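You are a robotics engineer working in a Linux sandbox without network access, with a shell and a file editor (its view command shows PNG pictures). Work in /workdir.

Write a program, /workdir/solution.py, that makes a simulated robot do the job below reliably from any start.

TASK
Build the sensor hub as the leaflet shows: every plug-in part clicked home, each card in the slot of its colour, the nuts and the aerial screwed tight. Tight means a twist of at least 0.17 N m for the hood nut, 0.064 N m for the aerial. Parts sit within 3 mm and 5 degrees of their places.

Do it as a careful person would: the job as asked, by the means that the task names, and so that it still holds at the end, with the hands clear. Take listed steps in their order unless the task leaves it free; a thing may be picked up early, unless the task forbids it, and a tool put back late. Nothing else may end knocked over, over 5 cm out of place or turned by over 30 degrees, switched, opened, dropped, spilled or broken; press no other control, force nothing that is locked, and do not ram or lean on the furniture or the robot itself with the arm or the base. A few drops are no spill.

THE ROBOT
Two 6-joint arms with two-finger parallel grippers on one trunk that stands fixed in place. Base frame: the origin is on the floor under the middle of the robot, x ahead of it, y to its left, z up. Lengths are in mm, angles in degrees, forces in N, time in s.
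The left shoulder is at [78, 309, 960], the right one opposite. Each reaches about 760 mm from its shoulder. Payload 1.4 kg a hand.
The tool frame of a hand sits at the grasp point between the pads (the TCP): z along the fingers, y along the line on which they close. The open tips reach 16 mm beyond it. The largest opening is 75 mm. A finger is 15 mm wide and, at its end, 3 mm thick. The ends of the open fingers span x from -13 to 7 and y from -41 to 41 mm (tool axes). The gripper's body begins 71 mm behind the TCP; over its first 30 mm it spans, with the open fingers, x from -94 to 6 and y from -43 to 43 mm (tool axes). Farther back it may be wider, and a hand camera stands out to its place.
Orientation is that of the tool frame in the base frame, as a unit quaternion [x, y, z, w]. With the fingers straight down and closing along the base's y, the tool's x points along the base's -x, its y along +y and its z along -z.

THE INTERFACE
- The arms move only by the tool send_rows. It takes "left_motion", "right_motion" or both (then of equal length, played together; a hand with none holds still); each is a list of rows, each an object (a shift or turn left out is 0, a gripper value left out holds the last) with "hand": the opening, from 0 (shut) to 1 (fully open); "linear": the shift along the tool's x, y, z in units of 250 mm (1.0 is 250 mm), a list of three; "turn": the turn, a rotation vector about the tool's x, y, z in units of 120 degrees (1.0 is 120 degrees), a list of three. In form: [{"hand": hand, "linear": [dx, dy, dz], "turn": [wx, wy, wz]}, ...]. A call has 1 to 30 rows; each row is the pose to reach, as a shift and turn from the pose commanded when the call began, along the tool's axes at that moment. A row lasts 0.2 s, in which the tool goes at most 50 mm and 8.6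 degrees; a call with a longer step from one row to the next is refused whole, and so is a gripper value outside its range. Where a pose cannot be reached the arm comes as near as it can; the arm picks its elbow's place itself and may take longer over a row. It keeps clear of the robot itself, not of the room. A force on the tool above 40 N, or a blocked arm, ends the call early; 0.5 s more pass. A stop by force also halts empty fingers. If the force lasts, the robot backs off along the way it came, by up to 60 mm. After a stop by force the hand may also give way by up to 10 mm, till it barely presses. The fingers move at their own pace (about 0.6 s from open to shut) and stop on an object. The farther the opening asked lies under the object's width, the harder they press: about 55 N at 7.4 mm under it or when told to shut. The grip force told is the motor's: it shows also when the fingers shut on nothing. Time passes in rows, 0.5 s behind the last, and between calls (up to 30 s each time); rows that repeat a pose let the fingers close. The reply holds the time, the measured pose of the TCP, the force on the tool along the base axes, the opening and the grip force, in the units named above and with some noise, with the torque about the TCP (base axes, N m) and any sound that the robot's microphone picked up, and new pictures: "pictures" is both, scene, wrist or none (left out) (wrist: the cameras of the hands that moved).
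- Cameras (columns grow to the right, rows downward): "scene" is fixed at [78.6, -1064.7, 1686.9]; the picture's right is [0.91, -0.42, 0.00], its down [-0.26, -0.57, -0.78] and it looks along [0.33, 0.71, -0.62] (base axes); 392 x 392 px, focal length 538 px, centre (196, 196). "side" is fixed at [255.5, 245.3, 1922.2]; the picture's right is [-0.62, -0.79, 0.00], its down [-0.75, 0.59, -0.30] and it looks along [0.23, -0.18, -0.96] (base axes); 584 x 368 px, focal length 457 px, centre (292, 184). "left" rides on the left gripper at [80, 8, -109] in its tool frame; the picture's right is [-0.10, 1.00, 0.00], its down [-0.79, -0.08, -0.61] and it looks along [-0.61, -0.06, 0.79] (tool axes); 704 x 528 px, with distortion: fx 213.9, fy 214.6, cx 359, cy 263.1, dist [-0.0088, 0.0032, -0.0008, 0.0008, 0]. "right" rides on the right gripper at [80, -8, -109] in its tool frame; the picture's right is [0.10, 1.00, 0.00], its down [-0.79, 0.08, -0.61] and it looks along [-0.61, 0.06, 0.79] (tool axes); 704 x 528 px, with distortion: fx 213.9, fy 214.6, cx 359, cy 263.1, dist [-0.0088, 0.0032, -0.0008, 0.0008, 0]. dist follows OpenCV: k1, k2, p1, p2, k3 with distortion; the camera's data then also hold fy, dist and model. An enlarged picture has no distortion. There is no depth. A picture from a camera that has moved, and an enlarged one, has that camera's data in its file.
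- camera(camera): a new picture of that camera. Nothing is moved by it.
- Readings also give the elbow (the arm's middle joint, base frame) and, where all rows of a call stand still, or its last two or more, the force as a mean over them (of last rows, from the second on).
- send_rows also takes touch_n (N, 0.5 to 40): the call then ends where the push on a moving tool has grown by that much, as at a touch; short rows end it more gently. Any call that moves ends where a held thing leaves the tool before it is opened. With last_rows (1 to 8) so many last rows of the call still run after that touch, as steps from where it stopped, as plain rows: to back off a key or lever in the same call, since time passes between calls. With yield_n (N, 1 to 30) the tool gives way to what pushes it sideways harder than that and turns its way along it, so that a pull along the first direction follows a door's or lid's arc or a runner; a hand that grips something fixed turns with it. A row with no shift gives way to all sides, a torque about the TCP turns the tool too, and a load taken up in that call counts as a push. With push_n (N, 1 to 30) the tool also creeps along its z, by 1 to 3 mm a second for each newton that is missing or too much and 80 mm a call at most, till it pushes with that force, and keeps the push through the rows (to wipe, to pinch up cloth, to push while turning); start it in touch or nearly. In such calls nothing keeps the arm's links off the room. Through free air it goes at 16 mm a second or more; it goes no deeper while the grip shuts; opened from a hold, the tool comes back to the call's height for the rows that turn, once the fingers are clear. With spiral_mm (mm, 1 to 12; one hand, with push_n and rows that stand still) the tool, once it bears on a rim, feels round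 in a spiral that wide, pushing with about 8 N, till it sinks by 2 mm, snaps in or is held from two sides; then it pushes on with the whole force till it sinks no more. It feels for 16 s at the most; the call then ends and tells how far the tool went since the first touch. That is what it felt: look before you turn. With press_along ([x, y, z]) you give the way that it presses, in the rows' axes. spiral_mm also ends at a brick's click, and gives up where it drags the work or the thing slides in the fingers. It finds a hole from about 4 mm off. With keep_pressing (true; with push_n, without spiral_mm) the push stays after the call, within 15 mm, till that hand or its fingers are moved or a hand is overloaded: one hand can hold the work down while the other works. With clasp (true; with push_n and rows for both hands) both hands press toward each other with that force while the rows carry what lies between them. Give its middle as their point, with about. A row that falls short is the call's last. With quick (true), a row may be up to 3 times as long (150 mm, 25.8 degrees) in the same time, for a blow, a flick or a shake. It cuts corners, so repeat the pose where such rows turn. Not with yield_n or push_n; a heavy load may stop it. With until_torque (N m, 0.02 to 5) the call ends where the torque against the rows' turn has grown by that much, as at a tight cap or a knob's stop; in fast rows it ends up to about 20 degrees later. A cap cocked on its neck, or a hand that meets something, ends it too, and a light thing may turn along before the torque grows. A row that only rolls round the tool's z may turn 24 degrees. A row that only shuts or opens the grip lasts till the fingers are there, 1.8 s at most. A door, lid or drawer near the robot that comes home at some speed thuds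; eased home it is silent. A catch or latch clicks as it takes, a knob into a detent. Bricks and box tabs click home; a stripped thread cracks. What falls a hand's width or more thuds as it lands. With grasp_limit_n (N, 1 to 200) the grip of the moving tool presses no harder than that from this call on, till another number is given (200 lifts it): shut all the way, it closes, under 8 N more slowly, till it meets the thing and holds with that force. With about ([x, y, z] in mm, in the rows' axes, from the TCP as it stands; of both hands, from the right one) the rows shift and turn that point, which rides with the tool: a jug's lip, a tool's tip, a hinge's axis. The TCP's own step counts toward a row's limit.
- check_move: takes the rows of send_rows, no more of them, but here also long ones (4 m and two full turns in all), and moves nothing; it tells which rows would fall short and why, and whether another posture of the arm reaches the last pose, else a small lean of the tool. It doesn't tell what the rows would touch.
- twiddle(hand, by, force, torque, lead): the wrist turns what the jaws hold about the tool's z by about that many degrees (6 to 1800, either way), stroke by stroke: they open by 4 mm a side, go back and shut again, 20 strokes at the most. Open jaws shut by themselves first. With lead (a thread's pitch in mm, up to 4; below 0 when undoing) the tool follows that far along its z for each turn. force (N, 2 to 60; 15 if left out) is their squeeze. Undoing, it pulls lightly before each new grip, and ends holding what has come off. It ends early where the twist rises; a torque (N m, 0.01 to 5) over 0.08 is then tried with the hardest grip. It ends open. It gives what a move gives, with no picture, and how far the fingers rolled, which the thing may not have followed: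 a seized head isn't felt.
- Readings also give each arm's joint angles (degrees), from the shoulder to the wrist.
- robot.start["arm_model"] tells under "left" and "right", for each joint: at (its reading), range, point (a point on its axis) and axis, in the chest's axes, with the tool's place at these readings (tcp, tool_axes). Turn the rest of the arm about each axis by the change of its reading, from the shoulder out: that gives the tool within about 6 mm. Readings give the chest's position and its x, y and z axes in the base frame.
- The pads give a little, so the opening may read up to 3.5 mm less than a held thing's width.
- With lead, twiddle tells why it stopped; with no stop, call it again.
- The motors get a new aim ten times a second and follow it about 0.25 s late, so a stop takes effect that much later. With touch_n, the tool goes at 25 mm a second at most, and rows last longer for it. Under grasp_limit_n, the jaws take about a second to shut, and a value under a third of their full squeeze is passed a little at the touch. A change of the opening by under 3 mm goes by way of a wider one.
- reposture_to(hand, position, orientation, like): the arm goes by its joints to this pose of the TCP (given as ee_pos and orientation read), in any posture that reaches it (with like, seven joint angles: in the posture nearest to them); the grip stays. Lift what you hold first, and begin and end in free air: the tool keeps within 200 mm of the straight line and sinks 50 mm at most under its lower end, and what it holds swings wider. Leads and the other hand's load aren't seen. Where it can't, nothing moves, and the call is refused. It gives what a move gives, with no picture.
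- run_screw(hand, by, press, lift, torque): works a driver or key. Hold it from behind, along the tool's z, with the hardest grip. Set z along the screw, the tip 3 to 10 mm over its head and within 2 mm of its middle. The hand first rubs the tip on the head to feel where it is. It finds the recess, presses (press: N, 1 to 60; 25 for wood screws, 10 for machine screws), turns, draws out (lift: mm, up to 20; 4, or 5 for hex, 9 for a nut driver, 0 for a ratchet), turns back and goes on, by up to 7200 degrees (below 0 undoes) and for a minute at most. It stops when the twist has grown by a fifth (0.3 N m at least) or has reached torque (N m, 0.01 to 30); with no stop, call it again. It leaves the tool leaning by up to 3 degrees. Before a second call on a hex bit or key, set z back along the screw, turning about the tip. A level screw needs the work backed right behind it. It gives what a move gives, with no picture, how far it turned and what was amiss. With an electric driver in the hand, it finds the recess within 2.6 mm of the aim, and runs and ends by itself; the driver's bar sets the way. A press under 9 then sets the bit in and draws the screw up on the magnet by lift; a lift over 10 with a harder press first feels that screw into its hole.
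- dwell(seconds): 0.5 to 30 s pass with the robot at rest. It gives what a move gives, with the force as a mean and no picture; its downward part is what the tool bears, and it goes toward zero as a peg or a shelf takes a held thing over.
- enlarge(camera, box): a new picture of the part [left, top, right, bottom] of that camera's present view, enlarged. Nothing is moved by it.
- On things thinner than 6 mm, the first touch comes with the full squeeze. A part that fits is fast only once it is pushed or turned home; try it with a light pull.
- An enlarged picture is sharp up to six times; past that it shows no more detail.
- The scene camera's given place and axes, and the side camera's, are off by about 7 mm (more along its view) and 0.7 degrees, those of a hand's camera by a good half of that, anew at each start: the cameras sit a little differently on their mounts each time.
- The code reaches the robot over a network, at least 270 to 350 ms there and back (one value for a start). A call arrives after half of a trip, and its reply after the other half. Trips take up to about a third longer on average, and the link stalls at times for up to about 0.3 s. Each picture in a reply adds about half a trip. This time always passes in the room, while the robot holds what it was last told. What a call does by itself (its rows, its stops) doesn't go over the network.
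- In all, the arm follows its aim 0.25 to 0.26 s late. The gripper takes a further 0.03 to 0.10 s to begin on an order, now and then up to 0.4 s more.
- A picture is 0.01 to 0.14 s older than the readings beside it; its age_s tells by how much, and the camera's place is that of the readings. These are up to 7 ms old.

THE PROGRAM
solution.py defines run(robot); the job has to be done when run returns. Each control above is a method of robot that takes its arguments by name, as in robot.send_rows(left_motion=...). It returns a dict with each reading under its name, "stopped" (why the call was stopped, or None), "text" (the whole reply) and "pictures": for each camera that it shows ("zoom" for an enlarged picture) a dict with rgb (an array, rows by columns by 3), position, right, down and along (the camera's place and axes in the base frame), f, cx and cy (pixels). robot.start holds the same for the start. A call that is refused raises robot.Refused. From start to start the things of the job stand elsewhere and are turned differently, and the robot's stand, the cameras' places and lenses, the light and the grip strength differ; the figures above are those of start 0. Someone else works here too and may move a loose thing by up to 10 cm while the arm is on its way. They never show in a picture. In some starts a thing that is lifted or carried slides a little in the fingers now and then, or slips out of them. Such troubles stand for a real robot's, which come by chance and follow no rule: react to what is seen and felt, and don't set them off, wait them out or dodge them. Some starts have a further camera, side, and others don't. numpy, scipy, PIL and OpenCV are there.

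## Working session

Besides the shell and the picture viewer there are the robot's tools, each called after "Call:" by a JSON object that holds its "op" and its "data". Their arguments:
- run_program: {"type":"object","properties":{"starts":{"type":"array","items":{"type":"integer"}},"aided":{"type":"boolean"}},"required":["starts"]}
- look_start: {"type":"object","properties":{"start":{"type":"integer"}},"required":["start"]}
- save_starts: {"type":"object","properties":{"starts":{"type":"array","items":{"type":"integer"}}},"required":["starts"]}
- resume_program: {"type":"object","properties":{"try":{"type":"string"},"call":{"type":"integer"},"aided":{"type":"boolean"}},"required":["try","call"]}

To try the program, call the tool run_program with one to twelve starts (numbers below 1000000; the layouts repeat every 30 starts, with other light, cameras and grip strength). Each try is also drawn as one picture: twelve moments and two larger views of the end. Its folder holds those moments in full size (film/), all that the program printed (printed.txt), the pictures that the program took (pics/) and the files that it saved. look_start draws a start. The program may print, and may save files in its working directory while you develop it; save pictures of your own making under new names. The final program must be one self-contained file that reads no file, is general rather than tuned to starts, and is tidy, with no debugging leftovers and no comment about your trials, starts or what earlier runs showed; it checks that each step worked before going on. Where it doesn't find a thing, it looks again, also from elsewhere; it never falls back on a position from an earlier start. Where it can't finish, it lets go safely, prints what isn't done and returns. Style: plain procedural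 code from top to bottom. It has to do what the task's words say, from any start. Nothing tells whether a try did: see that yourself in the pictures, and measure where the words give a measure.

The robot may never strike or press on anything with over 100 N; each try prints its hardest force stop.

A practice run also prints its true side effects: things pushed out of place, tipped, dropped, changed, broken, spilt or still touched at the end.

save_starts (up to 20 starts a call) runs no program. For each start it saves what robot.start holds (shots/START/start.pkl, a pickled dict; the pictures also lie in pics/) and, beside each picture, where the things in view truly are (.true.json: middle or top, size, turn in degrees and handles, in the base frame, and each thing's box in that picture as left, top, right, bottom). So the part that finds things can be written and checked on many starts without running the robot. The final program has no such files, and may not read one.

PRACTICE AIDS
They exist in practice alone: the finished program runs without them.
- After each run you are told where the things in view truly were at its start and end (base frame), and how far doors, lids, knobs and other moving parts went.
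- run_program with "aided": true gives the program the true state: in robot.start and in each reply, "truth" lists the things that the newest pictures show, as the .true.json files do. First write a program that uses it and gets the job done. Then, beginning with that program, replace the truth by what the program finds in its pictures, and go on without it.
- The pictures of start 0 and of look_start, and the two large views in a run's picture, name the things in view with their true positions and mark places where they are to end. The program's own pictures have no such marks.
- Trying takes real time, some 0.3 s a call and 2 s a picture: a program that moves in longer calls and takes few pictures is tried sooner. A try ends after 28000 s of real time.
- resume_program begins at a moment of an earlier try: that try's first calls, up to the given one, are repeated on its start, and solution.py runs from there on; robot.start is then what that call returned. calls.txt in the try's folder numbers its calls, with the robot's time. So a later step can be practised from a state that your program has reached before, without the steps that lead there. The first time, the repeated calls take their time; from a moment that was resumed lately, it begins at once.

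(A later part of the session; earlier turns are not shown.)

```bash
cd /workdir && wc -l src/*.py && cat src/i_find.py
```

```text
    91 src/a_geo.py
    50 src/b_arm.py
   155 src/c_models.py
   173 src/d_vision.py
   146 src/e_state.py
   161 src/f_move.py
    67 src/g_look.py
   160 src/h_plan.py
   413 src/i_find.py
   272 src/j_grasps.py
   347 src/k_handle.py
   125 src/l_drag.py
   369 src/m_build.py
    33 src/n_main.py
  2562 total


# ---------------------------------------------------------------- finding the things

# Per material: the range of hue (degrees), of saturation, and of brightness against the table's.
LOOKS = {'pcb': (135, 175, 0.3, 1, 0.1, 3), 'hood': (195, 235, 0.3, 1, 0.1, 3), 'gold': (33, 58, 0.45, 1, 0.35, 3),
         'blue': (200, 235, 0.4, 1, 0.25, 3), 'yellow': (33, 62, 0.27, 1, 0.45, 3), 'red': (-18, 10, 0.25, 1, 0.25, 3),
         'orange': (11, 36, 0.45, 1, 0.35, 3), 'purple': (-105, -60, 0.25, 1, 0.2, 3), 'green': (100, 148, 0.28, 1, 0.25, 3),
         'cream': (25, 70, 0.11, 0.45, 0.55, 3), 'collar': (26, 60, 0.35, 1, 0.22, 3), 'black': (-180, 360, 0, 0.45, 0, 0.6)}
MAIN = {'board': 'pcb', 'hood': 'hood', 'relay': 'orange', 'fuse': 'purple', 'terminal': 'green', 'flex': 'cream',
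        'aerial': 'black', 'nut': 'black', **{colour: colour for colour in CARDS}}
BIG = ('chassis', 'board', 'hood')
RAISED = {'board': 5, 'aerial': 3}
# The aerial stands loosely on a peg, and may lean any way.
LEANS = [turn(0, 0, yaw) @ turn(0, lean, 0) for lean, step in ((13, 45), (26, 24)) for yaw in range(0, 360, step)]
# The bench reaches this far to each side; what lies beyond belongs to the neighbours.
BENCH_SIDE = 690
WIDE = (152, 0, 566, 310.5)
SURVEY = [(480, 50, 960, -15, 24), (330, 50, 975, -20, 2), (350, 260, 975, -5, -2), (530, 270, 960, -5, 22),
          (500, 470, 960, 10, 20), (350, 490, 975, 15, 1)]
SECOND_SURVEY = [(430, -40, 980, -50, 15), (300, 130, 960, 30, -10), (330, 400, 960, -40, -5), (560, 130, 920, 10, 35),
                 (580, 380, 920, -25, 35), (330, 600, 960, -10, 0)]
GRID = np.stack(np.meshgrid(np.arange(150, 950, 4.0), np.arange(-800, 800, 4.0), [TABLE], indexing='ij'), -1)[:, :, 0]


def grounded(kind, pose):
    """A thing's pose, turned like another, in which it touches the table."""
    pose = shift(*-apply(pose, MIDDLES[kind] * (1, 1, 0))) @ pose
    return shift(0, 0, -foot_of(kind, pose)) @ pose


def foot_of(kind, pose):
    """How high over the table a thing's lowest point is."""
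    return apply(pose, CORNERS[kind])[:, 2].min() - TABLE


def perched(kind, pose):
    return kind not in BIG and foot_of(kind, pose) > 11


def resting_poses(kind):
    """The ways in which a thing can rest on the table, upright first."""
    turns = [turn(0, 0, 0)]
    if kind in CARDS:
        turns += [turn(0, side * angle, 0) for angle in (81, 62, 40, 100, 135) for side in (-1, 1)] + [turn(180, 0, 0)]
    elif kind in ('nut', 'aerial'):
        turns += [turn(0, 90, 0)]
    elif kind == 'hood':
        turns += [turn(-90, 0, 0), turn(90, 0, 0)]
    elif kind in SOCKETS:
        turns += [turn(0, 90, 0), turn(0, -90, 0), turn(-90, 0, 0), turn(90, 0, 0), turn(180, 0, 0)]
    return [grounded(kind, pose) for pose in turns]


def on_level(picture, pixels, height, view=None):
    """Where the rays through the pixels meet a level plane."""
    camera = camera_pose(picture['hand'], picture['q']) if view is None else inv(view)
    ray = rays(picture, pixels) @ camera[:3, :3].T
    return camera[:3, 3] + ray * (height - camera[2, 3]) / np.minimum(ray[..., 2:], -0.05)


def pixels_of(picture, points):
    return project(picture, apply(inv(camera_pose(picture['hand'], picture['q'])), points))


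def hues(picture):
    """Hue, saturation and brightness, with the table's colour taken as a grey of brightness 1."""
    image = cv2.GaussianBlur(np.asarray(picture['rgb'], np.float32), (0, 0), 0.8)
    spots = pixels_of(picture, GRID[55:150:2, 90:330:2])
    inside = in_frame(picture, spots)
    table = np.median(sample(image, spots)[inside] if inside.sum() > 20 else image.reshape(-1, 3), 0)
    return cv2.cvtColor(image / table.astype(np.float32), cv2.COLOR_RGB2HSV)


def blobs(colours, material):
    """The convex hulls of the patches that have a material's colour."""
    low, high, pale, deep, dark, light = LOOKS[material]
    hue, saturation, brightness = np.moveaxis(colours, -1, 0)
    mask = ((hue - low) % 360 < high - low) & (saturation >= pale) & (saturation <= deep) & (brightness > dark) & (brightness < light)
    mask = cv2.morphologyEx(mask.astype(np.uint8), cv2.MORPH_OPEN, np.ones((2, 2), np.uint8))
    mask = cv2.morphologyEx(mask, cv2.MORPH_CLOSE, np.ones((3, 3), np.uint8))
    return [cv2.convexHull(c).astype(np.float32)[:, 0] for c in cv2.findContours(mask, cv2.RETR_EXTERNAL, cv2.CHAIN_APPROX_SIMPLE)[0]
            if cv2.contourArea(c) > 12]


def centroid(polygon):
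    moments = cv2.moments(polygon)
    return vec(moments['m10'], moments['m01']) / max(moments['m00'], 1e-6)


def stands_free(colours, hull):
    """Whether mostly bare table lies round a patch."""
    middle = centroid(hull)
    ring = np.concatenate([np.linspace(a, b, int(norm(a - b) / 2) + 1) for a, b in zip(hull, np.roll(hull, 1, 0))])
    _, saturation, brightness = sample(colours, (ring + 6 * unit(ring - middle))[None])[0].T
    return ((saturation < 0.1) & (brightness > 0.6)).mean() > 0.4


def covering(picture, view, points, pose, hull):
    """Shifts a pose on its level till its points' outline lies on a patch. Gives how well they overlap, and the pose."""
    height, width = picture['rgb'].shape[:2]
    border, area = np.float32([(0, 0), (width, 0), (width, height), (0, height)]), cv2.contourArea(hull)
    middle = apply(pose, points.mean(0))
    target = on_level(picture, centroid(hull), middle[2], view)
    pose = shift(*target - middle) @ pose
    for _ in range(3):
        drawn = cv2.convexHull(project(picture, apply(view @ pose, points)).astype(np.float32))
        shown, part = cv2.intersectConvexConvex(drawn, border)
        if shown < 0.6 * cv2.contourArea(drawn) or not 0.3 < shown / area < 3:
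            return -1 * (not 0.15 < shown / area < 6), pose
        pose = shift(*target - on_level(picture, centroid(part), middle[2], view)) @ pose
    common = cv2.intersectConvexConvex(part, hull)[0]
    return common / (area + shown - common), pose


def silhouette_poses(picture, kind, hull, rise=0):
    """The poses in which a thing's main colour best covers a patch, resting on the table or that much higher."""
    points = np.concatenate([body['points'] for body in SHAPES[kind] if MATERIALS[body['material']] == MAIN[kind]])
    view, options = inv(camera_pose(picture['hand'], picture['q'])), []
    for number, rest in enumerate(resting_poses(kind)):
        rest = shift(0, 0, rise or RAISED.get(kind, 0)) @ rest
        if covering(picture, view, points, rest, hull)[0] >= 0:
            yaws = range(0, 1 if kind in ('nut', 'aerial') and number == 0 else 360, 12)
            ranked = [covering(picture, view, points, turn(0, 0, yaw) @ rest, hull) for yaw in yaws]
            peaks = maximum_filter1d([overlap for overlap, _ in ranked], 5, mode='wrap')
            options += [(overlap + 0.15 * (number == 0 and kind not in CARDS), overlap, pose)
                        for (overlap, pose), peak in zip(ranked, peaks) if overlap == peak > 0.55]
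    options = [option[1:] for option in sorted(options, key=lambda option: -option[0])[:12]]
    if kind in CARDS or rise:
        for step in (12, 12, 8, 8, 4, 4):
            tips = [shift(*MIDDLES[kind]) @ turn(*step * way) @ shift(*-MIDDLES[kind]) for way in np.vstack([np.eye(3), -np.eye(3)])]
            options = [max([option] + [covering(picture, view, points, option[1] @ tip, hull) for tip in tips], key=first) for option in options]
    return [pose for _, pose in options]


def standoff_poses(picture, colours):
    """The chassis's poses that put most of its brass standoffs on brass-coloured spots."""
    spots = np.array([on_level(picture, centroid(hull), TABLE + PLATE + 5)[:2] @ (1, 1j) for hull in blobs(colours, 'gold')
                      if cv2.contourArea(hull) < 500])
    pattern, options = np.array(STANDOFFS) @ (1, 1j), []
    for (a, b), (c, d) in itertools.product(itertools.combinations(spots, 2), itertools.permutations(pattern, 2)):
        if abs(c - d) > 100 and abs(abs(a - b) / abs(c - d) - 1) < 0.12:
            rate = (b - a) / (d - c)
            misses = np.abs((a + rate * (pattern - c))[:, None] - spots).min(1)
            middle = a - rate * c
            options.append((np.clip(misses, 0, 12).sum(), upright(middle.real, middle.imag, TABLE, np.degrees(np.angle(rate)))))
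    best = [pose for miss, pose in sorted(options, key=first)[:1] if miss < 42]
    return best + [pose @ turn(0, 0, 180) for pose in best]


def slot_poses(picture, colours):
    """The board's poses that put its blue, yellow and red slots on a row of patches of these colours."""
    spots = [[on_level(picture, centroid(hull), TABLE + 14)[:2] @ (1, 1j) for hull in blobs(colours, colour)
              if cv2.contourArea(hull) > 200] for colour in CARDS]
    rows = [(abs(abs(red - blue) - 56) + abs(blue + red - 2 * yellow), (blue + yellow + red) / 3, red - blue)
            for blue, yellow, red in itertools.product(*spots)]
    return [upright(middle.real, middle.imag, TABLE + 12, np.degrees(np.angle(way)) + extra) @ inv(shift(*PLACES['yellow'][0], 0))
            for miss, middle, way in sorted(rows, key=first)[:1] if miss < 25 for extra in (0, -8, 8)]


def looseness(kind, pose):
    """How far a thing that rests somewhere may be from one of its resting poses."""
    if perched(kind, pose):
        return vec(10, 10, 6, 15, 15, 15)
    if kind == 'aerial':
        return vec(10, 10, 3, 6, 6, 10) if 5 < lean_of(pose) < 45 else vec(10, 10, 2, 2, 2, 10)
    return vec(10, 10, 4, 10, 10, 10) if kind in CARDS + BIG[1:] else vec(10, 10, 0.4, 0.3, 0.3, 10)


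def best_match(picture, thing, poses):
    """Fits a thing to a picture from each of the poses. Gives the best fit's score, its pose as seen, and where it began."""
    kind, others, fits = thing['kind'], scenery(picture, thing), [(0, None, None)]
    camera, rates = linearised(lambda: camera_pose(picture['hand'], picture['q']), SLOTS[picture['hand']])
    doubt = np.sqrt(np.diag(rates @ WORLD['spread'] @ rates.T))
    for pose in poses:
        slack = np.hypot(looseness(kind, pose), vec(0, 0, 3 + doubt[:3].max(), *[1.5 + doubt[3:].max()] * 2, 0))
        axes, guess = np.kron(np.eye(2), pose[:3, :3]), inv(camera) @ pose
        search = (20 if kind in BIG else 8) * picture['f'] / guess[2, 3]
        seen, share, _, _ = fit(picture, SHAPES[kind], guess, axes.T @ np.diag(slack ** 2) @ axes, others, search)
        fits.append((support(picture, SHAPES[kind], seen, others) * (share > 0.6), seen, pose))
    return max(fits, key=first)


def recognise(picture, thing, poses):
    """Adopts the best of the fits from these poses, if it is a good one. A small part is tried standing upright first."""
    kind = thing['kind']
    standing = [pose for pose in poses if lean_of(pose) < 1 or kind in CARDS or perched(kind, pose)]
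    score, seen, rest = best_match(picture, thing, standing)
    if kind == 'aerial':
        poses = poses + [pose @ lean for pose in standing[:1] for lean in LEANS]
    if (score < 12 or kind == 'aerial') and len(standing) < len(poses) and 'bench' in WORLD:
        lying = best_match(picture, thing, [pose for pose in poses if lean_of(pose) >= 1])
        score, seen, rest = lying if lying[0] > 1.5 * max(score, 10) else (score, seen, rest)
    if score < 8:
        return False
    if thing['found']:
        return register(picture, thing, 0.6, 40, seen)
    pose = camera_pose(picture['hand'], picture['q']) @ seen
    middle = apply(pose, MIDDLES[kind])
    if kind not in CARDS + BIG[1:] and not perched(kind, rest):
        pose = upright(*middle, yaw_of(pose @ inv(rest))) @ shift(*-apply(rest, MIDDLES[kind])) @ rest
    level = middle[2] + (foot_of(kind, rest) if perched(kind, rest) else RAISED.get(kind, 0)) - foot_of(kind, pose)
    pose = shift(*on_level(picture, pixels_of(picture, middle), level) - middle) @ pose
    if any(norm(apply(pose, MIDDLES[kind]) - place_of(other)) < 20 for other in things_of(kind) if other['found'] and not other['home']):
        return False
    thing['elusive'] = 'anchor' in thing and norm(apply(pose, MIDDLES[kind]) - place_of(thing)) < 10
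    set_pose(thing, pose, looseness(kind, pose) * (3, 3, 1, 1, 1, 1))
    thing['found'] = register(picture, thing, 0.6, 30, seen)
    return thing['found']


def corners_of(thing):
    return apply(pose_of(thing), CORNERS[thing['kind']])


def big_poses(picture, colours, kind):
    if kind == 'chassis':
        return standoff_poses(picture, colours)
    hulls = sorted(blobs(colours, MAIN[kind]), key=cv2.contourArea)[-2:]
    return slot_poses(picture, colours) * (kind == 'board') + [pose for hull in hulls for pose in silhouette_poses(picture, kind, hull)[:6]]


def shows_bare(picture, colours, thing):
    """Whether a picture shows nothing but bare table where a thing should be."""
    pixels = pixels_of(picture, place_of(thing) + 7 * np.array(list(itertools.product((-1, 0, 1), repeat=3))))
    _, saturation, brightness = sample(colours, pixels[None])[0].T
    return (in_frame(picture, pixels) & (saturation < 0.08) & (np.abs(brightness - 1) < 0.25)).all()


def hidden_by(picture, materials, margin):
    """The pixels, with a margin, that show the hands' and the known things' bodies of these materials."""
    mask = np.zeros(picture['rgb'].shape[:2], np.uint8)
    for shape, pose in scenery(picture):
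        for body in shape:
            corners = apply(pose, body['points'])
            if corners[:, 2].min() > 5 and MATERIALS[body['material']] in materials:
                cv2.fillConvexPoly(mask, cv2.convexHull(project(picture, corners).astype(np.int32)), 1)
    return cv2.dilate(mask, np.ones((2 * margin + 1,) * 2, np.uint8))


def over_collars(picture, colours):
    """The outlines that the aerial's black stem would have over brass-coloured spots, where the picture is dark there."""
    stem = CORNERS['aerial'][CORNERS['aerial'][:, 2] > 10]
    axes = np.array([np.outer((18, 24, 30, 36), lean[:3, 2]) for lean in [np.eye(4)] + LEANS])
    for hull in blobs(colours, 'collar'):
        foot = on_level(picture, centroid(hull), TABLE + 6) - (0, 0, 3)
        if ((sample(colours, pixels_of(picture, foot + axes))[..., 2] < 0.42).all(1).any()
                and np.isinf(cast(picture, scenery(picture), centroid(hull)[None])[0][0])
                and 8 < np.ptp(on_level(picture, hull, TABLE + 6), axis=0).max() < 35):
            yield cv2.convexHull(pixels_of(picture, foot + stem).astype(np.float32))[:, 0]


def patches(picture, colours, kind):
    """The patches that may show a small part on the table or fallen on the hub, each with the height of what it lies on."""
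    if kind == 'aerial':
        yield from ((hull, 0) for hull in over_collars(picture, colours))
    for hull in blobs(colours, MAIN[kind]):
        if stands_free(colours, hull) and np.isinf(cast(picture, scenery(picture), centroid(hull)[None])[0][0]):
            yield hull, 0
    if 'bench' in WORLD:
        decks = [(base, pose_of(the(base)) @ shift(0, 0, top)) for base, top in (('hood', LID), ('board', 4), ('chassis', PLATE))
                 if base == 'chassis' or the(base)['home']]
        for hull in blobs(np.where(hidden_by(picture, (MAIN[kind], 'finger'), 2)[..., None], np.float32((0, 0, 1)), colours), MAIN[kind]):
            yield from [(hull, deck[2, 3] - TABLE) for base, deck in decks
                        if (abs(apply(inv(deck), on_level(picture, centroid(hull), deck[2, 3] + 6))) < CORNERS[base].max(0) + 5).all()][:1]


def discover(hand):
    """Looks over what the hand's camera sees, and takes a closer look at whatever may be a missing thing."""
    picture = enlarged(hand, WIDE)
    colours = hues(picture)
    for thing in sorted(things_of(*BIG), key=lambda thing: not thing['found']):
        if not thing['found'] or (in_frame(picture, pixels_of(picture, corners_of(thing))).mean() > 0.7
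                                  and not register(picture, thing, 0.65, 30) and not thing['hand']):
            recognise(picture, thing, big_poses(picture, colours, thing['kind']))
    if the('chassis')['found']:
        WORLD.setdefault('back', place_of(the('chassis'))[0] + 240)
    for thing in known():
        if thing['kind'] not in BIG and not thing['home'] and not thing['hand'] and shows_bare(picture, colours, thing):
            lose(thing)
    for kind in [kind for kind in MAIN if kind not in BIG and not all(thing['found'] for thing in things_of(kind))]:
        for hull, rise in patches(picture, colours, kind):
            missing = [thing for thing in things_of(kind) if not thing['found']]
            place = on_level(picture, centroid(hull), TABLE + rise + (6 if kind in CARDS + ('flex',) else MIDDLES[kind][2]))
            if (missing and place[0] < WORLD.get('back', 750) and abs(place[1]) < BENCH_SIDE and in_frame(picture, hull).all()
                    and all(norm((place_of(other) - place)[:2]) > 14 for other in known() if other['kind'] not in BIG and not other['home'])
                    and (poses := silhouette_poses(picture, kind, hull, rise))
                    and not recognise(snap(hand, apply(poses[0], CORNERS[kind]), 15), missing[0], poses)):
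                WORLD['suspects'].append((kind, place))
    return picture


def dazzles(picture, thing):
    """Whether glare whitens part of a card, so that its two sides look alike."""
    pixels = pixels_of(picture, apply(pose_of(thing), np.array(list(itertools.product([0], range(-20, 21, 5), range(10, 29, 3))))))
    return thing['kind'] in CARDS and (sample(picture['rgb'], pixels[None]).min(-1) > 190).mean() > 0.15


def confirm(hand, thing):
    """Takes a close look at a loose thing, to see that it is still there and which way round. Else it counts as lost.

    One that was missed like this before, and then found again in the same place, is taken to be there."""
    picture, pose, middle = snap(hand, corners_of(thing), 18), pose_of(thing), shift(*MIDDLES[thing['kind']])
    score, seen, _ = best_match(picture, thing, [pose])
    if thing['kind'] not in SYMMETRY:
        rival, turned, other = best_match(picture, thing, [pose @ middle @ turn(0, 0, 180) @ inv(middle)])
        if rival > max((1.4 if thing['kind'] == 'flex' or dazzles(picture, thing) else 1.05) * score + 2, 8):
            set_pose(thing, other, looseness(thing['kind'], pose))
            score, seen = rival, turned
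    if score > 5 and not register(picture, thing, 0.55, 25, seen):
        loosen(thing, looseness(thing['kind'], pose))
        score *= register(picture, thing, 0.55, 40, seen)
    if score <= 5 and not thing['elusive']:
        lose(thing)
    return thing['found']


def lose(thing):
    WORLD['suspects'].append((thing['kind'], place_of(thing)))
    WORLD['lost'] = True
    if thing['hand']:
        ARMS[thing['hand']]['held'] = None
    thing.update(found=False, hand=None, home=None)


def survey(done, views=SURVEY):
    """Looks over the bench from one place after another, until done() holds. Gives the pictures."""
    pictures = []
    for hand, side in SIDE.items():
        for number, (x, y, z, yaw, tilt) in enumerate(views):
            if ARMS[hand]['held'] is None and not done():
                travel(hand, shift(x, side * y, z) @ pointing(side * yaw, tilt), 25 if number == 2 else 75)
                if number in (1, 2):
                    find_fingers(hand)
                pictures.append(discover(hand))
    return pictures


def look_round(kinds, done):
    """Looks from two sides at the places where things of these kinds were last seen or may have been glimpsed."""
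    suspects, visited = [place for kind, place in WORLD['suspects'][::-1] if kind in kinds], []
    WORLD['suspects'] = [suspect for suspect in WORLD['suspects'] if suspect[0] not in kinds]
    for place in suspects:
        if len(visited) < 4 and all(norm((place - other)[:2]) > 60 for other in visited):
            visited.append(place)
            hand = 'left' if place[1] > 0 else 'right'
            outward = np.degrees(np.arctan2(*(place - shoulder(hand)[:3, 3])[1::-1]))
            for aside in (-35, 35):
                pose = None if done() or ARMS[hand]['held'] else viewpoint(hand, vec(*place[:2], TABLE), 290, 25, outward + aside)
                if pose is not None:
                    travel(hand, pose, 75)
                    discover(hand)


def look_for_lost():
    """If something has gone missing, looks for it before anything is put on top of it."""
    if WORLD.pop('lost', False):
        look_round([thing['kind'] for thing in THINGS if not thing['found']], lambda: len(known()) == len(THINGS))


def search(kind):
    """Looks for a loose thing of a kind, from more and more places. Tells whether one is known then."""
    def done():
        return any(thing['found'] and not thing['home'] for thing in things_of(kind))
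    for views in ([], SURVEY, SECOND_SURVEY):
        survey(done, views)
        look_round([kind], done)
    return done()


# ---------------------------------------------------------------- room on the bench

def cells_of(points):
    cells = np.rint((points[..., :2] - GRID[0, 0, :2]) / 4).astype(int)
    return np.clip(cells[..., 0], 0, GRID.shape[0] - 1), np.clip(cells[..., 1], 0, GRID.shape[1] - 1)


def footprints(outlines):
    """The cells of the grid that lie under any of some sets of points."""
    mask = np.zeros(GRID.shape[:2], np.uint8)
    for points in outlines:
        cv2.fillConvexPoly(mask, cv2.convexHull(np.stack(cells_of(points)[::-1], 1).astype(np.int32)), 1)
    return mask > 0


def distance_from(mask):
    return 4 * cv2.distanceTransform((~mask).astype(np.uint8), cv2.DIST_L2, 5)


def map_table(pictures):
    """Finds the cells of the grid where the bench would be bare, were all parts taken away, and the leaflet that leans behind them."""
    bare, busy = np.zeros((2,) + GRID.shape[:2])
    for picture in pictures:
        colours, pixels = hues(picture), pixels_of(picture, GRID)
        light = cv2.GaussianBlur(np.log(colours[..., 2] + 0.05), (0, 0), 0.8)
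        edges = cv2.morphologyEx(light, cv2.MORPH_GRADIENT, np.ones((3, 3), np.uint8))
        odd = cv2.dilate(((edges > 0.09) | (colours[..., 1] > 0.15) | (colours[..., 2] < 0.5)).astype(np.uint8), np.ones((3, 3), np.uint8))
        seen = in_frame(picture, pixels) & (sample(hidden_by(picture, MATERIALS, 9), pixels) == 0)
        bare += seen & (sample(odd, pixels) == 0)
        busy += seen & (sample(odd, pixels) > 0)
    parts = distance_from(footprints(corners_of(thing) for thing in known() if thing['kind'] not in RAISED))
    hub = distance_from(footprints(corners_of(thing) for thing in known() if thing['kind'] in ('chassis', 'hood')))
    free = (bare > 1.5 * busy) | ((parts < 35) & (busy == 0)) | (hub < 10)
    _, labels, sizes, _ = cv2.connectedComponentsWithStats((~free).astype(np.uint8))
    free |= (sizes[labels, cv2.CC_STAT_AREA] < 70) & (parts < 45)
    for thing in known():
        if thing['kind'] in RAISED:
            free &= distance_from(footprints([corners_of(thing)])) > (12 if thing['kind'] == 'board' else 28)
    labels = cv2.connectedComponents((distance_from(~free) > 6).astype(np.uint8), connectivity=4)[1]
    WORLD['bench'] = distance_from(labels == np.bincount(labels[(hub < 100) & (labels > 0)]).argmax()) < 6
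    behind = np.flatnonzero(np.abs(GRID[0, :, 1] - place_of(the('chassis'))[1]) < 250)[::2]
    foot = GRID[-1 - WORLD['bench'][::-1, behind].argmax(0), behind]
    WORLD['leaflet'] = np.concatenate([foot + (4 + height / 4, 0, height) for height in range(0, 320, 10)])
```

```bash
cd /workdir && cat src/n_main.py && cat src/e_state.py
```

```text
def attempt(step, *arguments):
    """Runs a step. If the robot refuses a call in it, the hands put down what they hold."""
    for action in (lambda: step(*arguments), clear_hands):
        try:
            return action()
        except WORLD['robot'].Refused as refusal:
            print('Refused:', refusal)
            for arm in ARMS.values():
                arm['synced'] = False


def clear_hands():
    for hand in HANDS:
        set_aside(hand)
    for hand in HANDS:
        park(hand)


def run(robot):
    begin(robot)
    attempt(prepare)
    if the('chassis')['found']:
        attempt(place_chassis)
        hood = [job['kind'] for job in JOBS].index('hood')
        # A step that has failed gets a second turn: before the hood covers its place, or at the end.
        for job in 2 * JOBS[:hood] + 2 * JOBS[hood:]:
            if not job['done']:
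                attempt(do_job, job)
    attempt(clear_hands)
    undone = [job['kind'] for job in JOBS if not job['done']]
    print('Not done: ' + ', '.join(undone) if undone else 'The hub is built.')


# ---------------------------------------------------------------- what is known: one Kalman filter for arms and things

# An arm's errors: of its base, its joints' zeros, its tool, a part that changes as it moves, and its camera's mount.
ARM_SPREAD = vec(6, 6, 7, 0.6, 0.6, 0.6, 0.2, 0.4, 0.8, 2.5, 1.2, 2.5, 2.3, 2.3, 2.3,
                 0.8, 0.8, 0.8, 0.25, 0.25, 0.25, 3, 3, 3, 0.4, 0.4, 0.4)
SLOTS = {'left': np.arange(27), 'right': np.arange(27, 54)}
WORLD = {}
ARMS = {}
THINGS = []


def begin(robot):
    kinds = [kind for kind, count in COUNTS.items() for _ in range(count)]
    THINGS[:] = [{'kind': kind, 'slots': 54 + 6 * i + np.arange(6), 'found': False, 'hand': None, 'home': None,
                  'failed': [], 'elusive': False, 'surprises': 0}
                 for i, kind in enumerate(kinds)]
    spread = np.concatenate([ARM_SPREAD, ARM_SPREAD, np.zeros(6 * len(kinds))])
    WORLD.update(robot=robot, state=0 * spread, spread=np.diag(spread ** 2), heard=[], suspects=[], lost=True, kept=[], leaflet=np.zeros((0, 3)))
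    for hand in HANDS:
        WORLD['state'][SLOTS[hand][2]] = -5
        ARMS[hand] = {'held': None, 'q': np.zeros(6), 'stuck': np.zeros(6), 'synced': False}
    take_readings(robot.start)


def take_readings(reply):
    for hand, arm in ARMS.items():
        if hand + '_ee_pos' in reply:
            q = np.delete(reply[hand + '_joint angles'], 2).astype(float)
            place = apply(shoulder(hand), chain(hand, q)[:3, 3])
            rates = np.array([apply(shoulder(hand), chain(hand, q + 0.01 * e)[:3, 3]) - place for e in np.eye(6)]) * 100
            q += rates @ np.linalg.solve(rates.T @ rates + 30 * np.eye(3), reply[hand + '_ee_pos'] - place)
            kept, drift = np.exp(-max(0, np.abs(q - arm['q']).max() - 0.3) / 25), SLOTS[hand][15:21]
            WORLD['state'][drift] *= kept
            WORLD['spread'][drift] *= kept
            WORLD['spread'][:, drift] *= kept
            WORLD['spread'][drift, drift] += (1 - kept ** 2) * ARM_SPREAD[15:21] ** 2
            arm.update(q=q, width=reply[hand + '_grip_width'], stuck=arm['stuck'] * (np.abs(q - arm['q']) < 0.05))


def call(name, **arguments):
    reply = getattr(WORLD['robot'], name)(**arguments)
    take_readings(reply)
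    WORLD['heard'] += re.findall(r'snap|pop|crack', ' '.join(re.findall(r'heard:.*', reply['text'])))
    if reply['stopped'] or 'out of reach' in reply['text']:
        for arm in ARMS.values():
            arm['synced'] = False
    return reply


def arm_ends(hand):
    error = WORLD['state'][SLOTS[hand]]
    return shoulder(hand) @ from_twist(error[:6]), error[6:12], shift(*error[12:15]) @ from_twist(error[15:21])


def tool_pose(hand, q=None):
    """Where the tool truly is at the joint readings q, or now."""
    base, zeros, tool = arm_ends(hand)
    return base @ chain(hand, (ARMS[hand]['q'] if q is None else q) + zeros) @ tool


def joints_for(hand, pose):
    base, zeros, tool = arm_ends(hand)
    return unchain(hand, inv(base) @ pose @ inv(tool)) - zeros


def lens(hand):
    error = WORLD['state'][SLOTS[hand]]
    return shift(*error[21:24]) @ mount(hand) @ turn(*error[24:])


def camera_pose(hand, q=None):
    return tool_pose(hand, q) @ lens(hand)


def own_pose(thing):
    """A thing's pose on its carrier."""
    return thing['anchor'] @ from_twist(WORLD['state'][thing['slots']])


def carrier_of(thing):
    """The pose of what a thing moves with: the hand that holds it, the thing on which it is home, or else the room."""
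    return tool_pose(thing['hand']) if thing['hand'] else pose_of(thing['home']) if thing['home'] else np.eye(4)


def pose_of(thing):
    return carrier_of(thing) @ own_pose(thing)


def place_of(thing):
    return apply(pose_of(thing), MIDDLES[thing['kind']])


def loosen(thing, slack):
    """Adds doubt to a thing's pose; slack holds shifts and turns along the axes of the room."""
    axes = np.kron(np.eye(2), pose_of(thing)[:3, :3])
    WORLD['spread'][np.ix_(thing['slots'], thing['slots'])] += axes.T @ np.diag(np.square(slack)) @ axes


def doubt_of(thing):
    """How far off a thing may be on its carrier, in the direction in which that is least known."""
    return np.sqrt(np.linalg.eigvalsh(WORLD['spread'][np.ix_(thing['slots'][:3], thing['slots'][:3])]).max())


def set_pose(thing, pose, slack, hand=None, home=None):
    thing.update(found=True, hand=hand, home=home)
    thing['anchor'] = inv(carrier_of(thing)) @ pose
    WORLD['state'][thing['slots']] = 0
    WORLD['spread'][thing['slots']] = WORLD['spread'][:, thing['slots']] = 0
    loosen(thing, slack)


def things_of(*kinds):
    return [thing for thing in THINGS if thing['kind'] in kinds]


def the(kind):
    return things_of(kind)[0]


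def known(*skipped):
    return [thing for thing in THINGS if thing['found'] and not any(thing is other for other in skipped)]


def linearised(function, slots):
    """A pose that depends on the state, and the rates of its twist."""
    pose, rates, state = function(), np.zeros((6, len(WORLD['state']))), WORLD['state']
    for slot in slots:
        state[slot] += 0.01
        rates[:, slot] = twist(inv(pose) @ function()) * 100
        state[slot] -= 0.01
    return pose, rates


def correct(rates, residual, noise, gate):
    """The filter's update. A measurement far outside what was expected is left out."""
    spread = WORLD['spread']
    inverse = np.linalg.inv(rates @ spread @ rates.T + noise)
    surprise = residual @ inverse @ residual
    if surprise < gate:
        gain = spread @ rates.T @ inverse / max(1, surprise / 25)
        WORLD['state'] += gain @ residual
        spread = spread - gain @ rates @ spread
        WORLD['spread'] = (spread + spread.T) / 2
    return surprise < gate
```

```bash
cd /workdir && cat src/m_build.py
```

```text
# ---------------------------------------------------------------- building the hub

# How high over its place a part first meets what guides it there, and below which height it is past that.
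RIMS = {'board': (6.5, 2.5), 'hood': (13, 3.5), 'nut': (9.5, 7.6), 'aerial': (6.5, 5.8),
        **{kind: (SOCKETS[kind][2], SOCKETS[kind][2] + 0.3) for kind in SOCKETS}, **{colour: (20, 13) for colour in CARDS}}
# For what is screwed on: the grip under which the fingers slip when it is tight, and the twist to reach.
TIGHT = {'nut': (36, 0.26), 'aerial': (30, 0.13)}
# How far a plug leans when it is set into its socket, and how far it is then drawn back from the socket's corner.
LEAN = 7
SETBACK = 3.5


def see_hub(picture, job):
    """Corrects the poses of the hub's large parts by a picture. Tells whether the one that a job builds on, or the hood on it, was seen."""
    seen = {kind: register(picture, the(kind)) for kind in BIG[::-1] if kind == 'chassis' or the(kind)['home']}
    return seen[job['base']] or seen.get('hood', False)


def look_at_job(hands, job, thing):
    """Looks at a job's place and its part with each of the hands. Tells whether both were seen."""
    base = part = False
    for hand in hands:
        big = job['kind'] in BIG
        picture = snap(hand, corners_of(the('chassis')) if big else np.array([goal_of(job)[:3, 3], place_of(thing)]), 10 if big else 60)
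        if not (seen := see_hub(picture, job)) and hand == hands[-1] and not base:
            loosen(the('chassis'), (15, 15, 0, 0, 0, 5))
            seen = see_hub(picture, job)
        base |= seen
        part |= see_held(picture, thing)
    return base and part


def height_over(job, thing):
    return apply(inv(goal_of(job)), pose_of(thing)[:3, 3])[2]


def way_round(hand, job):
    """Which way round the held part is to go on: a nut at the start of a stroke, a fuse as suits the hand."""
    if job['kind'] in SCREWED:
        return turn(0, 0, next(iter(turning_range(hand, goal_of(job), inv(own_pose(ARMS[hand]['held'])))), 0) - 6)
    turns, cloud = [turn(0, 0, angle) for angle in range(0, 360, SYMMETRY.get(job['kind'], 360))], obstacles()
    tools = [goal_of(job) @ way @ inv(own_pose(ARMS[hand]['held'])) for way in turns]
    return turns[np.argmin([reach_cost(hand, pose) + min(9, crowding(ARMS[hand]['width'] + 4, pose, cloud, 2.5)) for pose in tools])]


def watching(hand, job, tool):
    """Brings the other hand to where its camera sees the job from another side. Gives the hands that see it."""
    kind = job['kind']
    target = apply(goal_of(job), vec(80 * SIDE[hand], 0, CORNERS[kind][:, 2].max()) if kind in BIG else vec(0, 0, RIMS[kind][0] + 5))
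    view = viewpoint(OTHER[hand], target, 240 if kind in BIG else 210, 55, working=joints_for(hand, tool(0)))
    if view is None:
        return [hand]
    travel(OTHER[hand], view, 75, alone=False)
    return [hand, OTHER[hand]]


def line_up(hand, job, tool):
    """Brings the held part to a little over its place, by sight. Gives the hands that watch, or none if that fails."""
    kind, thing = job['kind'], ARMS[hand]['held']
    heights = (100, 55, 22) if kind == 'hood' else (90, 45, 16) if kind == 'board' else RIMS[kind][0] + vec(35, 9)
    if min(leeway(joints_for(hand, tool(height))) for height in (0, HEADROOM[kind])) < -1:
        return []
    loosen(the('chassis'), (0.3, 0.3, 0, 0, 0, 0.1))
    travel(hand, tool(heights[0]))
    hands = watching(hand, job, tool) if kind not in SOCKETS and holding(hand) else [hand]
    for height in heights[1:]:
        seen = holding(hand) and look_at_job(hands, job, thing)
        if holding(hand) and hands == [hand] and (not seen or doubt_of(thing) > 1.6):
            hands = watching(hand, job, tool)
            seen = look_at_job(hands, job, thing)
        if not seen:
            return []
        settle(hand, tool(height), 2, 2, goal_of(job)[:3, 3])
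        if miss_of(hand, tool(height), pose_of(thing)[:3, 3])[0] > 10:
            return []
    return hands


def leaning(kind, corner, offset):
    """A plug's pose over its socket when it leans toward a corner of it, drawn back from that by an offset."""
    low = shift(*corner * HOLDS[kind][2:4] / 2, 0)
    return shift(*-offset * corner, 0) @ low @ turn(-LEAN * corner[1], LEAN * corner[0], 0) @ inv(low)


def roomy_corners(hand, job, tool):
    """The corners of a socket toward which the held plug can lean, the best first."""
    cloud, kind, corners = obstacles(), job['kind'], np.array(list(itertools.product((-1.0, 1.0), repeat=2)))
    costs = np.zeros(4)
    for (i, corner), offset in itertools.product(enumerate(corners), (0, SETBACK)):
        pose = tool(RIMS[kind][0] - 1, leaning(kind, corner, offset))
        costs[i] += min(20, reach_cost(hand, pose)) + (5 - clearance(gripper(ARMS[hand]['width']), pose, cloud, 5)) ** 2 / 8
    return [corners[i] for i in np.argsort(costs) if costs[i] < costs.min() + 1.5]


def tuck_in(hand, job, tool, corner):
    """Sets a leaning plug down with its low corner in the socket, pushes that into the socket's corner, and rights it."""
    kind, rim = job['kind'], RIMS[job['kind']][0]
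    point, way = apply(goal_of(job), vec(0, 0, rim)), goal_of(job)[:3, :2] @ corner
    settle(hand, tool(rim, leaning(kind, corner, SETBACK)), 1.2, 3, point, 3.5)
    bear(hand, tool(rim - 2, leaning(kind, corner, SETBACK)), point, 2, 4)
    cornered, righted = joints_for(hand, tool(rim - 1.5, leaning(kind, corner, 0))), joints_for(hand, tool(rim - 1.5))
    path = [*np.linspace(ARMS[hand]['q'], cornered, 8)[1:], *np.linspace(cornered, righted, 11), *[righted] * 11]
    sideways, down = np.interp(range(30), (0, 7, 19, 22), (0.8, 3, 3, 0)), np.interp(range(30), (12, 20, 25, 28), (3, 7, 7, 1))
    play({hand: leading(hand, path, 1000) + (np.outer(sideways, way) - np.outer(down, (0, 0, 1))) @ yielding(hand, point)[:, :3].T})


def lower_in(hand, job, tool):
    """Lowers the held part straight into what guides it to its place."""
    kind, point, rim = job['kind'], goal_of(job)[:3, 3], RIMS[job['kind']][0]
    settle(hand, tool(rim), 0.6, 5, point + (0, 0, rim), *((5, 115) if kind in BIG else (3, 30)))
    bear(hand, tool(rim - 10 if kind in SCREWED else 0), point, 3, 7)


def is_caught(hand, job):
    """Tugs a part that stands on a stud to and fro, which also leads it over the stud's middle. Tells whether it stays put."""
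    thing, point, here = ARMS[hand]['held'], goal_of(job)[:3, 3], tool_pose(hand)
    way, ends = 8 * unit((point - pose_of(thing)[:3, 3]) * (1, 1, 0)), []
    for tug in (way, -way):
        play({hand: leading(hand, [joints_for(hand, shift(*tug) @ here)], 3) - 2.5 * yielding(hand, point)[:, 2]})
        ends.append(pose_of(thing)[:2, 3])
    play({hand: leading(hand, [joints_for(hand, here)], 4) - 2.5 * yielding(hand, point)[:, 2]})
    return norm(ends[0] - ends[1]) < 6


def is_in_place(job, thing):
    """Whether a part is past the rim of what guides it; a large one has to be down in its place."""
    kind, (rim, past) = job['kind'], RIMS[job['kind']]
    points = CORNERS[kind] * (1, 1, 0) * (kind in BIG)
    off = apply(inv(goal_of(job)) @ pose_of(thing), points) - points
    height, aside = off[:, 2].max(), np.linalg.norm(off[:, :2], axis=1).max()
    return height < past and aside < (2.8 if kind in CARDS else 2 + min(rim - height, 7) / 2)


def has_entered(hands, job, thing):
    loosen(thing, (1, 1, 2, 1, 1, 1) if job['kind'] in BIG else (0.3, 0.3, 0.4, 0.5, 0.5, 0.5))
    return (look_at_job(hands, job, thing) or job['kind'] not in BIG) and is_in_place(job, thing)


def clicked(since):
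    return WORLD['heard'][since:][-1:] == ['snap']


def grip_anew(hand):
    """Lets a part settle in its socket and takes it again a little higher up. Tells whether the fingers have it."""
    arm, thing = ARMS[hand], ARMS[hand]['held']
    pose = pose_of(thing)
    play({hand: [resting(hand)] * 3}, arm['width'] + 6)
    slide(hand, raised(tool_pose(hand), 2 + (pose @ arm['hold']['pose'] - tool_pose(hand))[2, 3]), pace=6)
    grip(hand, 0)
    set_pose(thing, pose, (1, 1, 1.5, 3, 3, 1), hand)
    return abs(arm['width'] + 1 - arm['hold']['width']) < 3


def thrust(hand, pose, point, force):
    """Pushes down at a point with a force that grows and wanes again."""
    rest, give = resting(hand, joints_for(hand, pose)), -yielding(hand, point)[:, 2]
    play({hand: [rest + give * part for part in [*np.linspace(6, force, 7), force, force, *np.linspace(force, 2, 5)]]})


def push_home(hand, job, tool, since):
    """Bears down on a plug-in part, harder each time, till it has clicked.

    While the board lies loose, one that is all the way down counts without a click: a pull would lift the board."""
    thing = ARMS[hand]['held']
    for force in (18, 24, 29):
        if force > 18 and not clicked(since) and height_over(job, thing) < min(RIMS[job['kind']][0] - 1.5, 8) and not grip_anew(hand):
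            let_go(hand)
            break
        if not clicked(since):
            thrust(hand, tool(0), goal_of(job)[:3, 3], force)
    return clicked(since) or (not the('hood')['home'] and height_over(job, thing) < 2)


def press_on(job, force):
    """Presses on a part that sits in its socket with the fingertips, shut or astride a flex's lead."""
    astride, top, cloud = job['kind'] == 'flex', HOLDS[job['kind']][5], obstacles()

    def tool(hold, height):
        return raised(goal_of(job) @ hold, height)
    holds = [(pinch(0, 0, top, heading, tilt), tilt) for heading in range(0, 360, 180 if astride else 90) for tilt in TILTS[2:8]]
    cost, hand, hold = min(((approach_cost(hand, tool(hold, 0), 45) + pushing_cost(tool(hold, 0)) + (tilt / 15) ** 2
                             + crowding(16 * astride, tool(hold, 4), cloud), hand, hold) for hand in HANDS for hold, tilt in holds), key=first)
    if np.isinf(cost):
        return
    travel(hand, tool(hold, 50), 16 * astride)
    for height in (30, 5):
        see_hub(snap(hand, goal_of(job)[:3, 3], 60), job)
        settle(hand, tool(hold, height), 1.2, 3)
    if astride:
        grip(hand, 6)
    point = apply(goal_of(job), vec(0, 0, top))
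    bear(hand, tool(hold, 0), point, 2)
    thrust(hand, tool(hold, 0), point, force)
    play({hand: [resting(hand)] * 3}, 16 * astride)
    slide(hand, raised(tool_pose(hand), 45))


def clicks_missing():
    """How many of the plug-in parts in place have not been heard to click, or have been heard to come loose again."""
    return sum(job['done'] for job in JOBS if job['kind'] in PLUGGED) + WORLD['heard'].count('pop') - WORLD['heard'].count('snap')


def secure(job, missing, since):
    """While a job has left more clicks missing than before, presses on its part and, if one came loose, on the others."""
    bare = [other for other in JOBS if other['done'] and other['kind'] in (('flex', 'terminal') if the('hood')['home'] else PLUGGED)]
    doubtful = sorted((other for other in bare if other is job or 'pop' in WORLD['heard'][since:]),
                      key=lambda other: norm((on_chassis(other) - on_chassis(job))[:3, 3]))
    for other, force in [(other, 22) for other in doubtful] + [(other, 28) for other in doubtful[:3]]:
        if clicks_missing() > missing:
            press_on(other, force)
    if clicks_missing() > missing:
        print(f"A click was not heard at the {job['kind']}.")


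def twist_of(hand):
    """The torque that the wrist's roll joint exerts beyond its friction."""
    return np.radians(abs(ARMS[hand]['aim'] - ARMS[hand]['q'])[5] - FRICTION[5]) * STIFFNESS[5]


def stays_on(hand):
    """Pulls lightly at the held part. Tells whether its thread holds it."""
    here = tool_pose(hand)
    play({hand: leading(hand, [joints_for(hand, raised(here, 8))], 4)})
    rise = (tool_pose(hand) - here)[2, 3]
    play({hand: [resting(hand)] * 2})
    return rise < 4.5


def screw_home(hand, job):
    """Turns a nut or the aerial down its thread stroke by stroke, till two slow tries have met the twist that it needs.

    Fingers that slide off it as they shut try again, a little to the other side."""
    thing, (squeeze, wanted), point = ARMS[hand]['held'], TIGHT[job['kind']], goal_of(job)[:3, 3]
    hold, width, slips = inv(own_pose(thing)), ARMS[hand]['hold']['width'] - 1, []
    angles = turning_range(hand, goal_of(job), hold)
    if len(angles) < 9:
        return False

    def stroke(height, sweep, step=20):
        return [joints_for(hand, goal_of(job) @ upright(0, 0, height, angles[0] - angle) @ hold) for angle in np.linspace(0, sweep, int(sweep / step) + 2)]

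    def pressing(path, pace):
        aims = leading(hand, path, pace)
        return {hand: aims[:1] + list(aims[1:] - 1.5 * yielding(hand, point)[:, 2])}

    def resists():
        for q in stroke(height, min(55, sweep), 8)[1:]:
            if not play(pressing([q], 18)) or twist_of(hand) > wanted:
                return ARMS[hand]['synced']
        return False
    park(OTHER[hand])
    height, sweep, stiff, tight, turned = height_over(job, thing), np.ptp(angles), False, 0, 0
    for _ in range(2 * int(3000 / sweep) + 10):
        before = tool_pose(hand)
        grip(hand, 0, grasp_limit_n=squeeze)
        slips = slips + [(inv(before) @ tool_pose(hand))[0, 3]] if abs(ARMS[hand]['width'] - width) > 4 else []
        if len(slips) > 3:
            grip(hand, width + 10, grasp_limit_n=200)
            let_go(hand)
            lose(thing)
            return False
        if slips:
            hold = ARMS[hand]['hold']['pose'] @ shift(-np.clip(slips, -2, 2).sum(), 0, 0)
            loosen(the('chassis'), (2, 2, 0, 0, 0, 1))
            see_hub(snap(hand, point, 60), job)
        elif stiff:
            stiff = resists()
            tight += stiff
        else:
            stiff = not play(pressing(stroke(height, sweep)[1:], 130), quick=True, until_torque=wanted) or twist_of(hand) > wanted
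            if ARMS[hand]['width'] > 3:
                if not turned and not stays_on(hand):
                    grip(hand, 0, grasp_limit_n=200)
                    return False
                turned += sweep
        if tight == 2 or turned > 4000:
            break
        grip(hand, width + 26)
        height, back = 1.5, (angles[0] - yaw_of(inv(goal_of(job)) @ pose_of(thing)) + 30) % 360 - 30
        follow(hand, stroke(9, max(back, 0))[::-1], 130, quick=True)
        settle(hand, tool_pose(hand, stroke(height, 0)[0]), 1.5, 3)
    grip(hand, width + 10, grasp_limit_n=200)
    if not tight:
        print(f"The {job['kind']} turns on and on, and may not be tight.")
    return True


def set_home(job, thing):
    kind, turned = job['kind'], yaw_of(inv(goal_of(job)) @ pose_of(thing))
    slack = (0.5, 0.5, 0.3, 0.1, 0.1, 0.2) if kind in BIG else (0.3, 0.3, 0.5, 1, 1, 1)
    set_pose(thing, goal_of(job) @ turn(0, 0, turned - wrap(turned, SYMMETRY.get(kind, 360))), slack, home=the(job['base']))
    job['done'] = True


def fit_in(hand, job):
    """Puts the held part in its place, and lets go of it once it is home."""
    thing, kind, way = ARMS[hand]['held'], job['kind'], way_round(hand, job)

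    def tool(height, lean=np.eye(4)):
        return goal_of(job) @ shift(0, 0, height) @ lean @ way @ inv(own_pose(thing))
    job['failed'].append((hand, ARMS[hand]['hold']['pose']))
    for number in range(6):
        if number % 2 == 0 or abs(yaw_of(inv(tool(0)) @ tool_pose(hand))) > 30:
            hands = line_up(hand, job, tool)
        elif hands == [hand]:
            hands = watching(hand, job, tool)
        if not (hands and holding(hand) and (look_at_job(hands, job, thing) or kind not in BIG)):
            return
        since = len(WORLD['heard'])
        if kind in SOCKETS:
            corners = roomy_corners(hand, job, tool)
            tuck_in(hand, job, tool, corners[number % len(corners)])
        else:
            lower_in(hand, job, tool)
        entered = clicked(since) or ((kind not in SCREWED or is_caught(hand, job)) and has_entered(hands, job, thing))
        # A part that the fingers have lost at its stud may well stand on it.
        if entered or (kind in SCREWED and ARMS[hand]['width'] < 3):
            if kind in BIG or (screw_home(hand, job) if kind in SCREWED else push_home(hand, job, tool, since)):
                job['failed'].pop()
                if thing['hand']:
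                    let_go(hand)
                return set_home(job, thing)
        if not holding(hand):
            return
        slide(hand, raised(tool_pose(hand), max(4, RIMS[kind][0] + 9 - height_over(job, thing))), pace=12)
        loosen(thing, np.array((1.2, 1.2, 1.2, 2, 2, 0.5)) * (kind not in BIG))


def check_board():
    """Looks from two sides whether the board still sits on its pins, and puts it back if it does not."""
    job, board, seen = JOBS[0], the('board'), False
    if not job['done'] or the('hood')['home']:
        return
    set_pose(board, pose_of(board), (3, 3, 3, 2, 2, 2))
    for hand in HANDS:
        if (view := viewpoint(hand, goal_of(job)[:3, 3], 300)) is not None:
            travel(hand, view, 75)
            loosen(the('chassis'), (2, 2, 0, 0, 0, 1))
            picture = snap(hand, corners_of(the('chassis')), 15)
            seen |= register(picture, the('chassis')) & register(picture, board)
    if seen and is_in_place(job, board):
        return set_home(job, board)
    job['done'] = False
    do_job(job)


def do_job(job):
    """Fetches a part and fits it, with several tries. The board is checked before it is covered, and after a setback on it."""
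    missing, since = clicks_missing(), len(WORLD['heard'])
    for number in range(6):
        if not job['done'] and (job['kind'] == 'hood' or (number and job['base'] == 'board')):
            check_board()
        hand = fetch(job) if not job['done'] and (job['base'] == 'chassis' or the(job['base'])['home']) else None
        if hand is None:
            break
        fit_in(hand, job)
        set_aside(hand)
    secure(job, missing, since)


def prepare():
    """Finds the things and maps the bench. The aerial stands tall, so it has to be known before the hands go low."""
    pictures = survey(lambda: False)
    look_for_lost()
    search('aerial')
    if search('chassis'):
        map_table(pictures)
```

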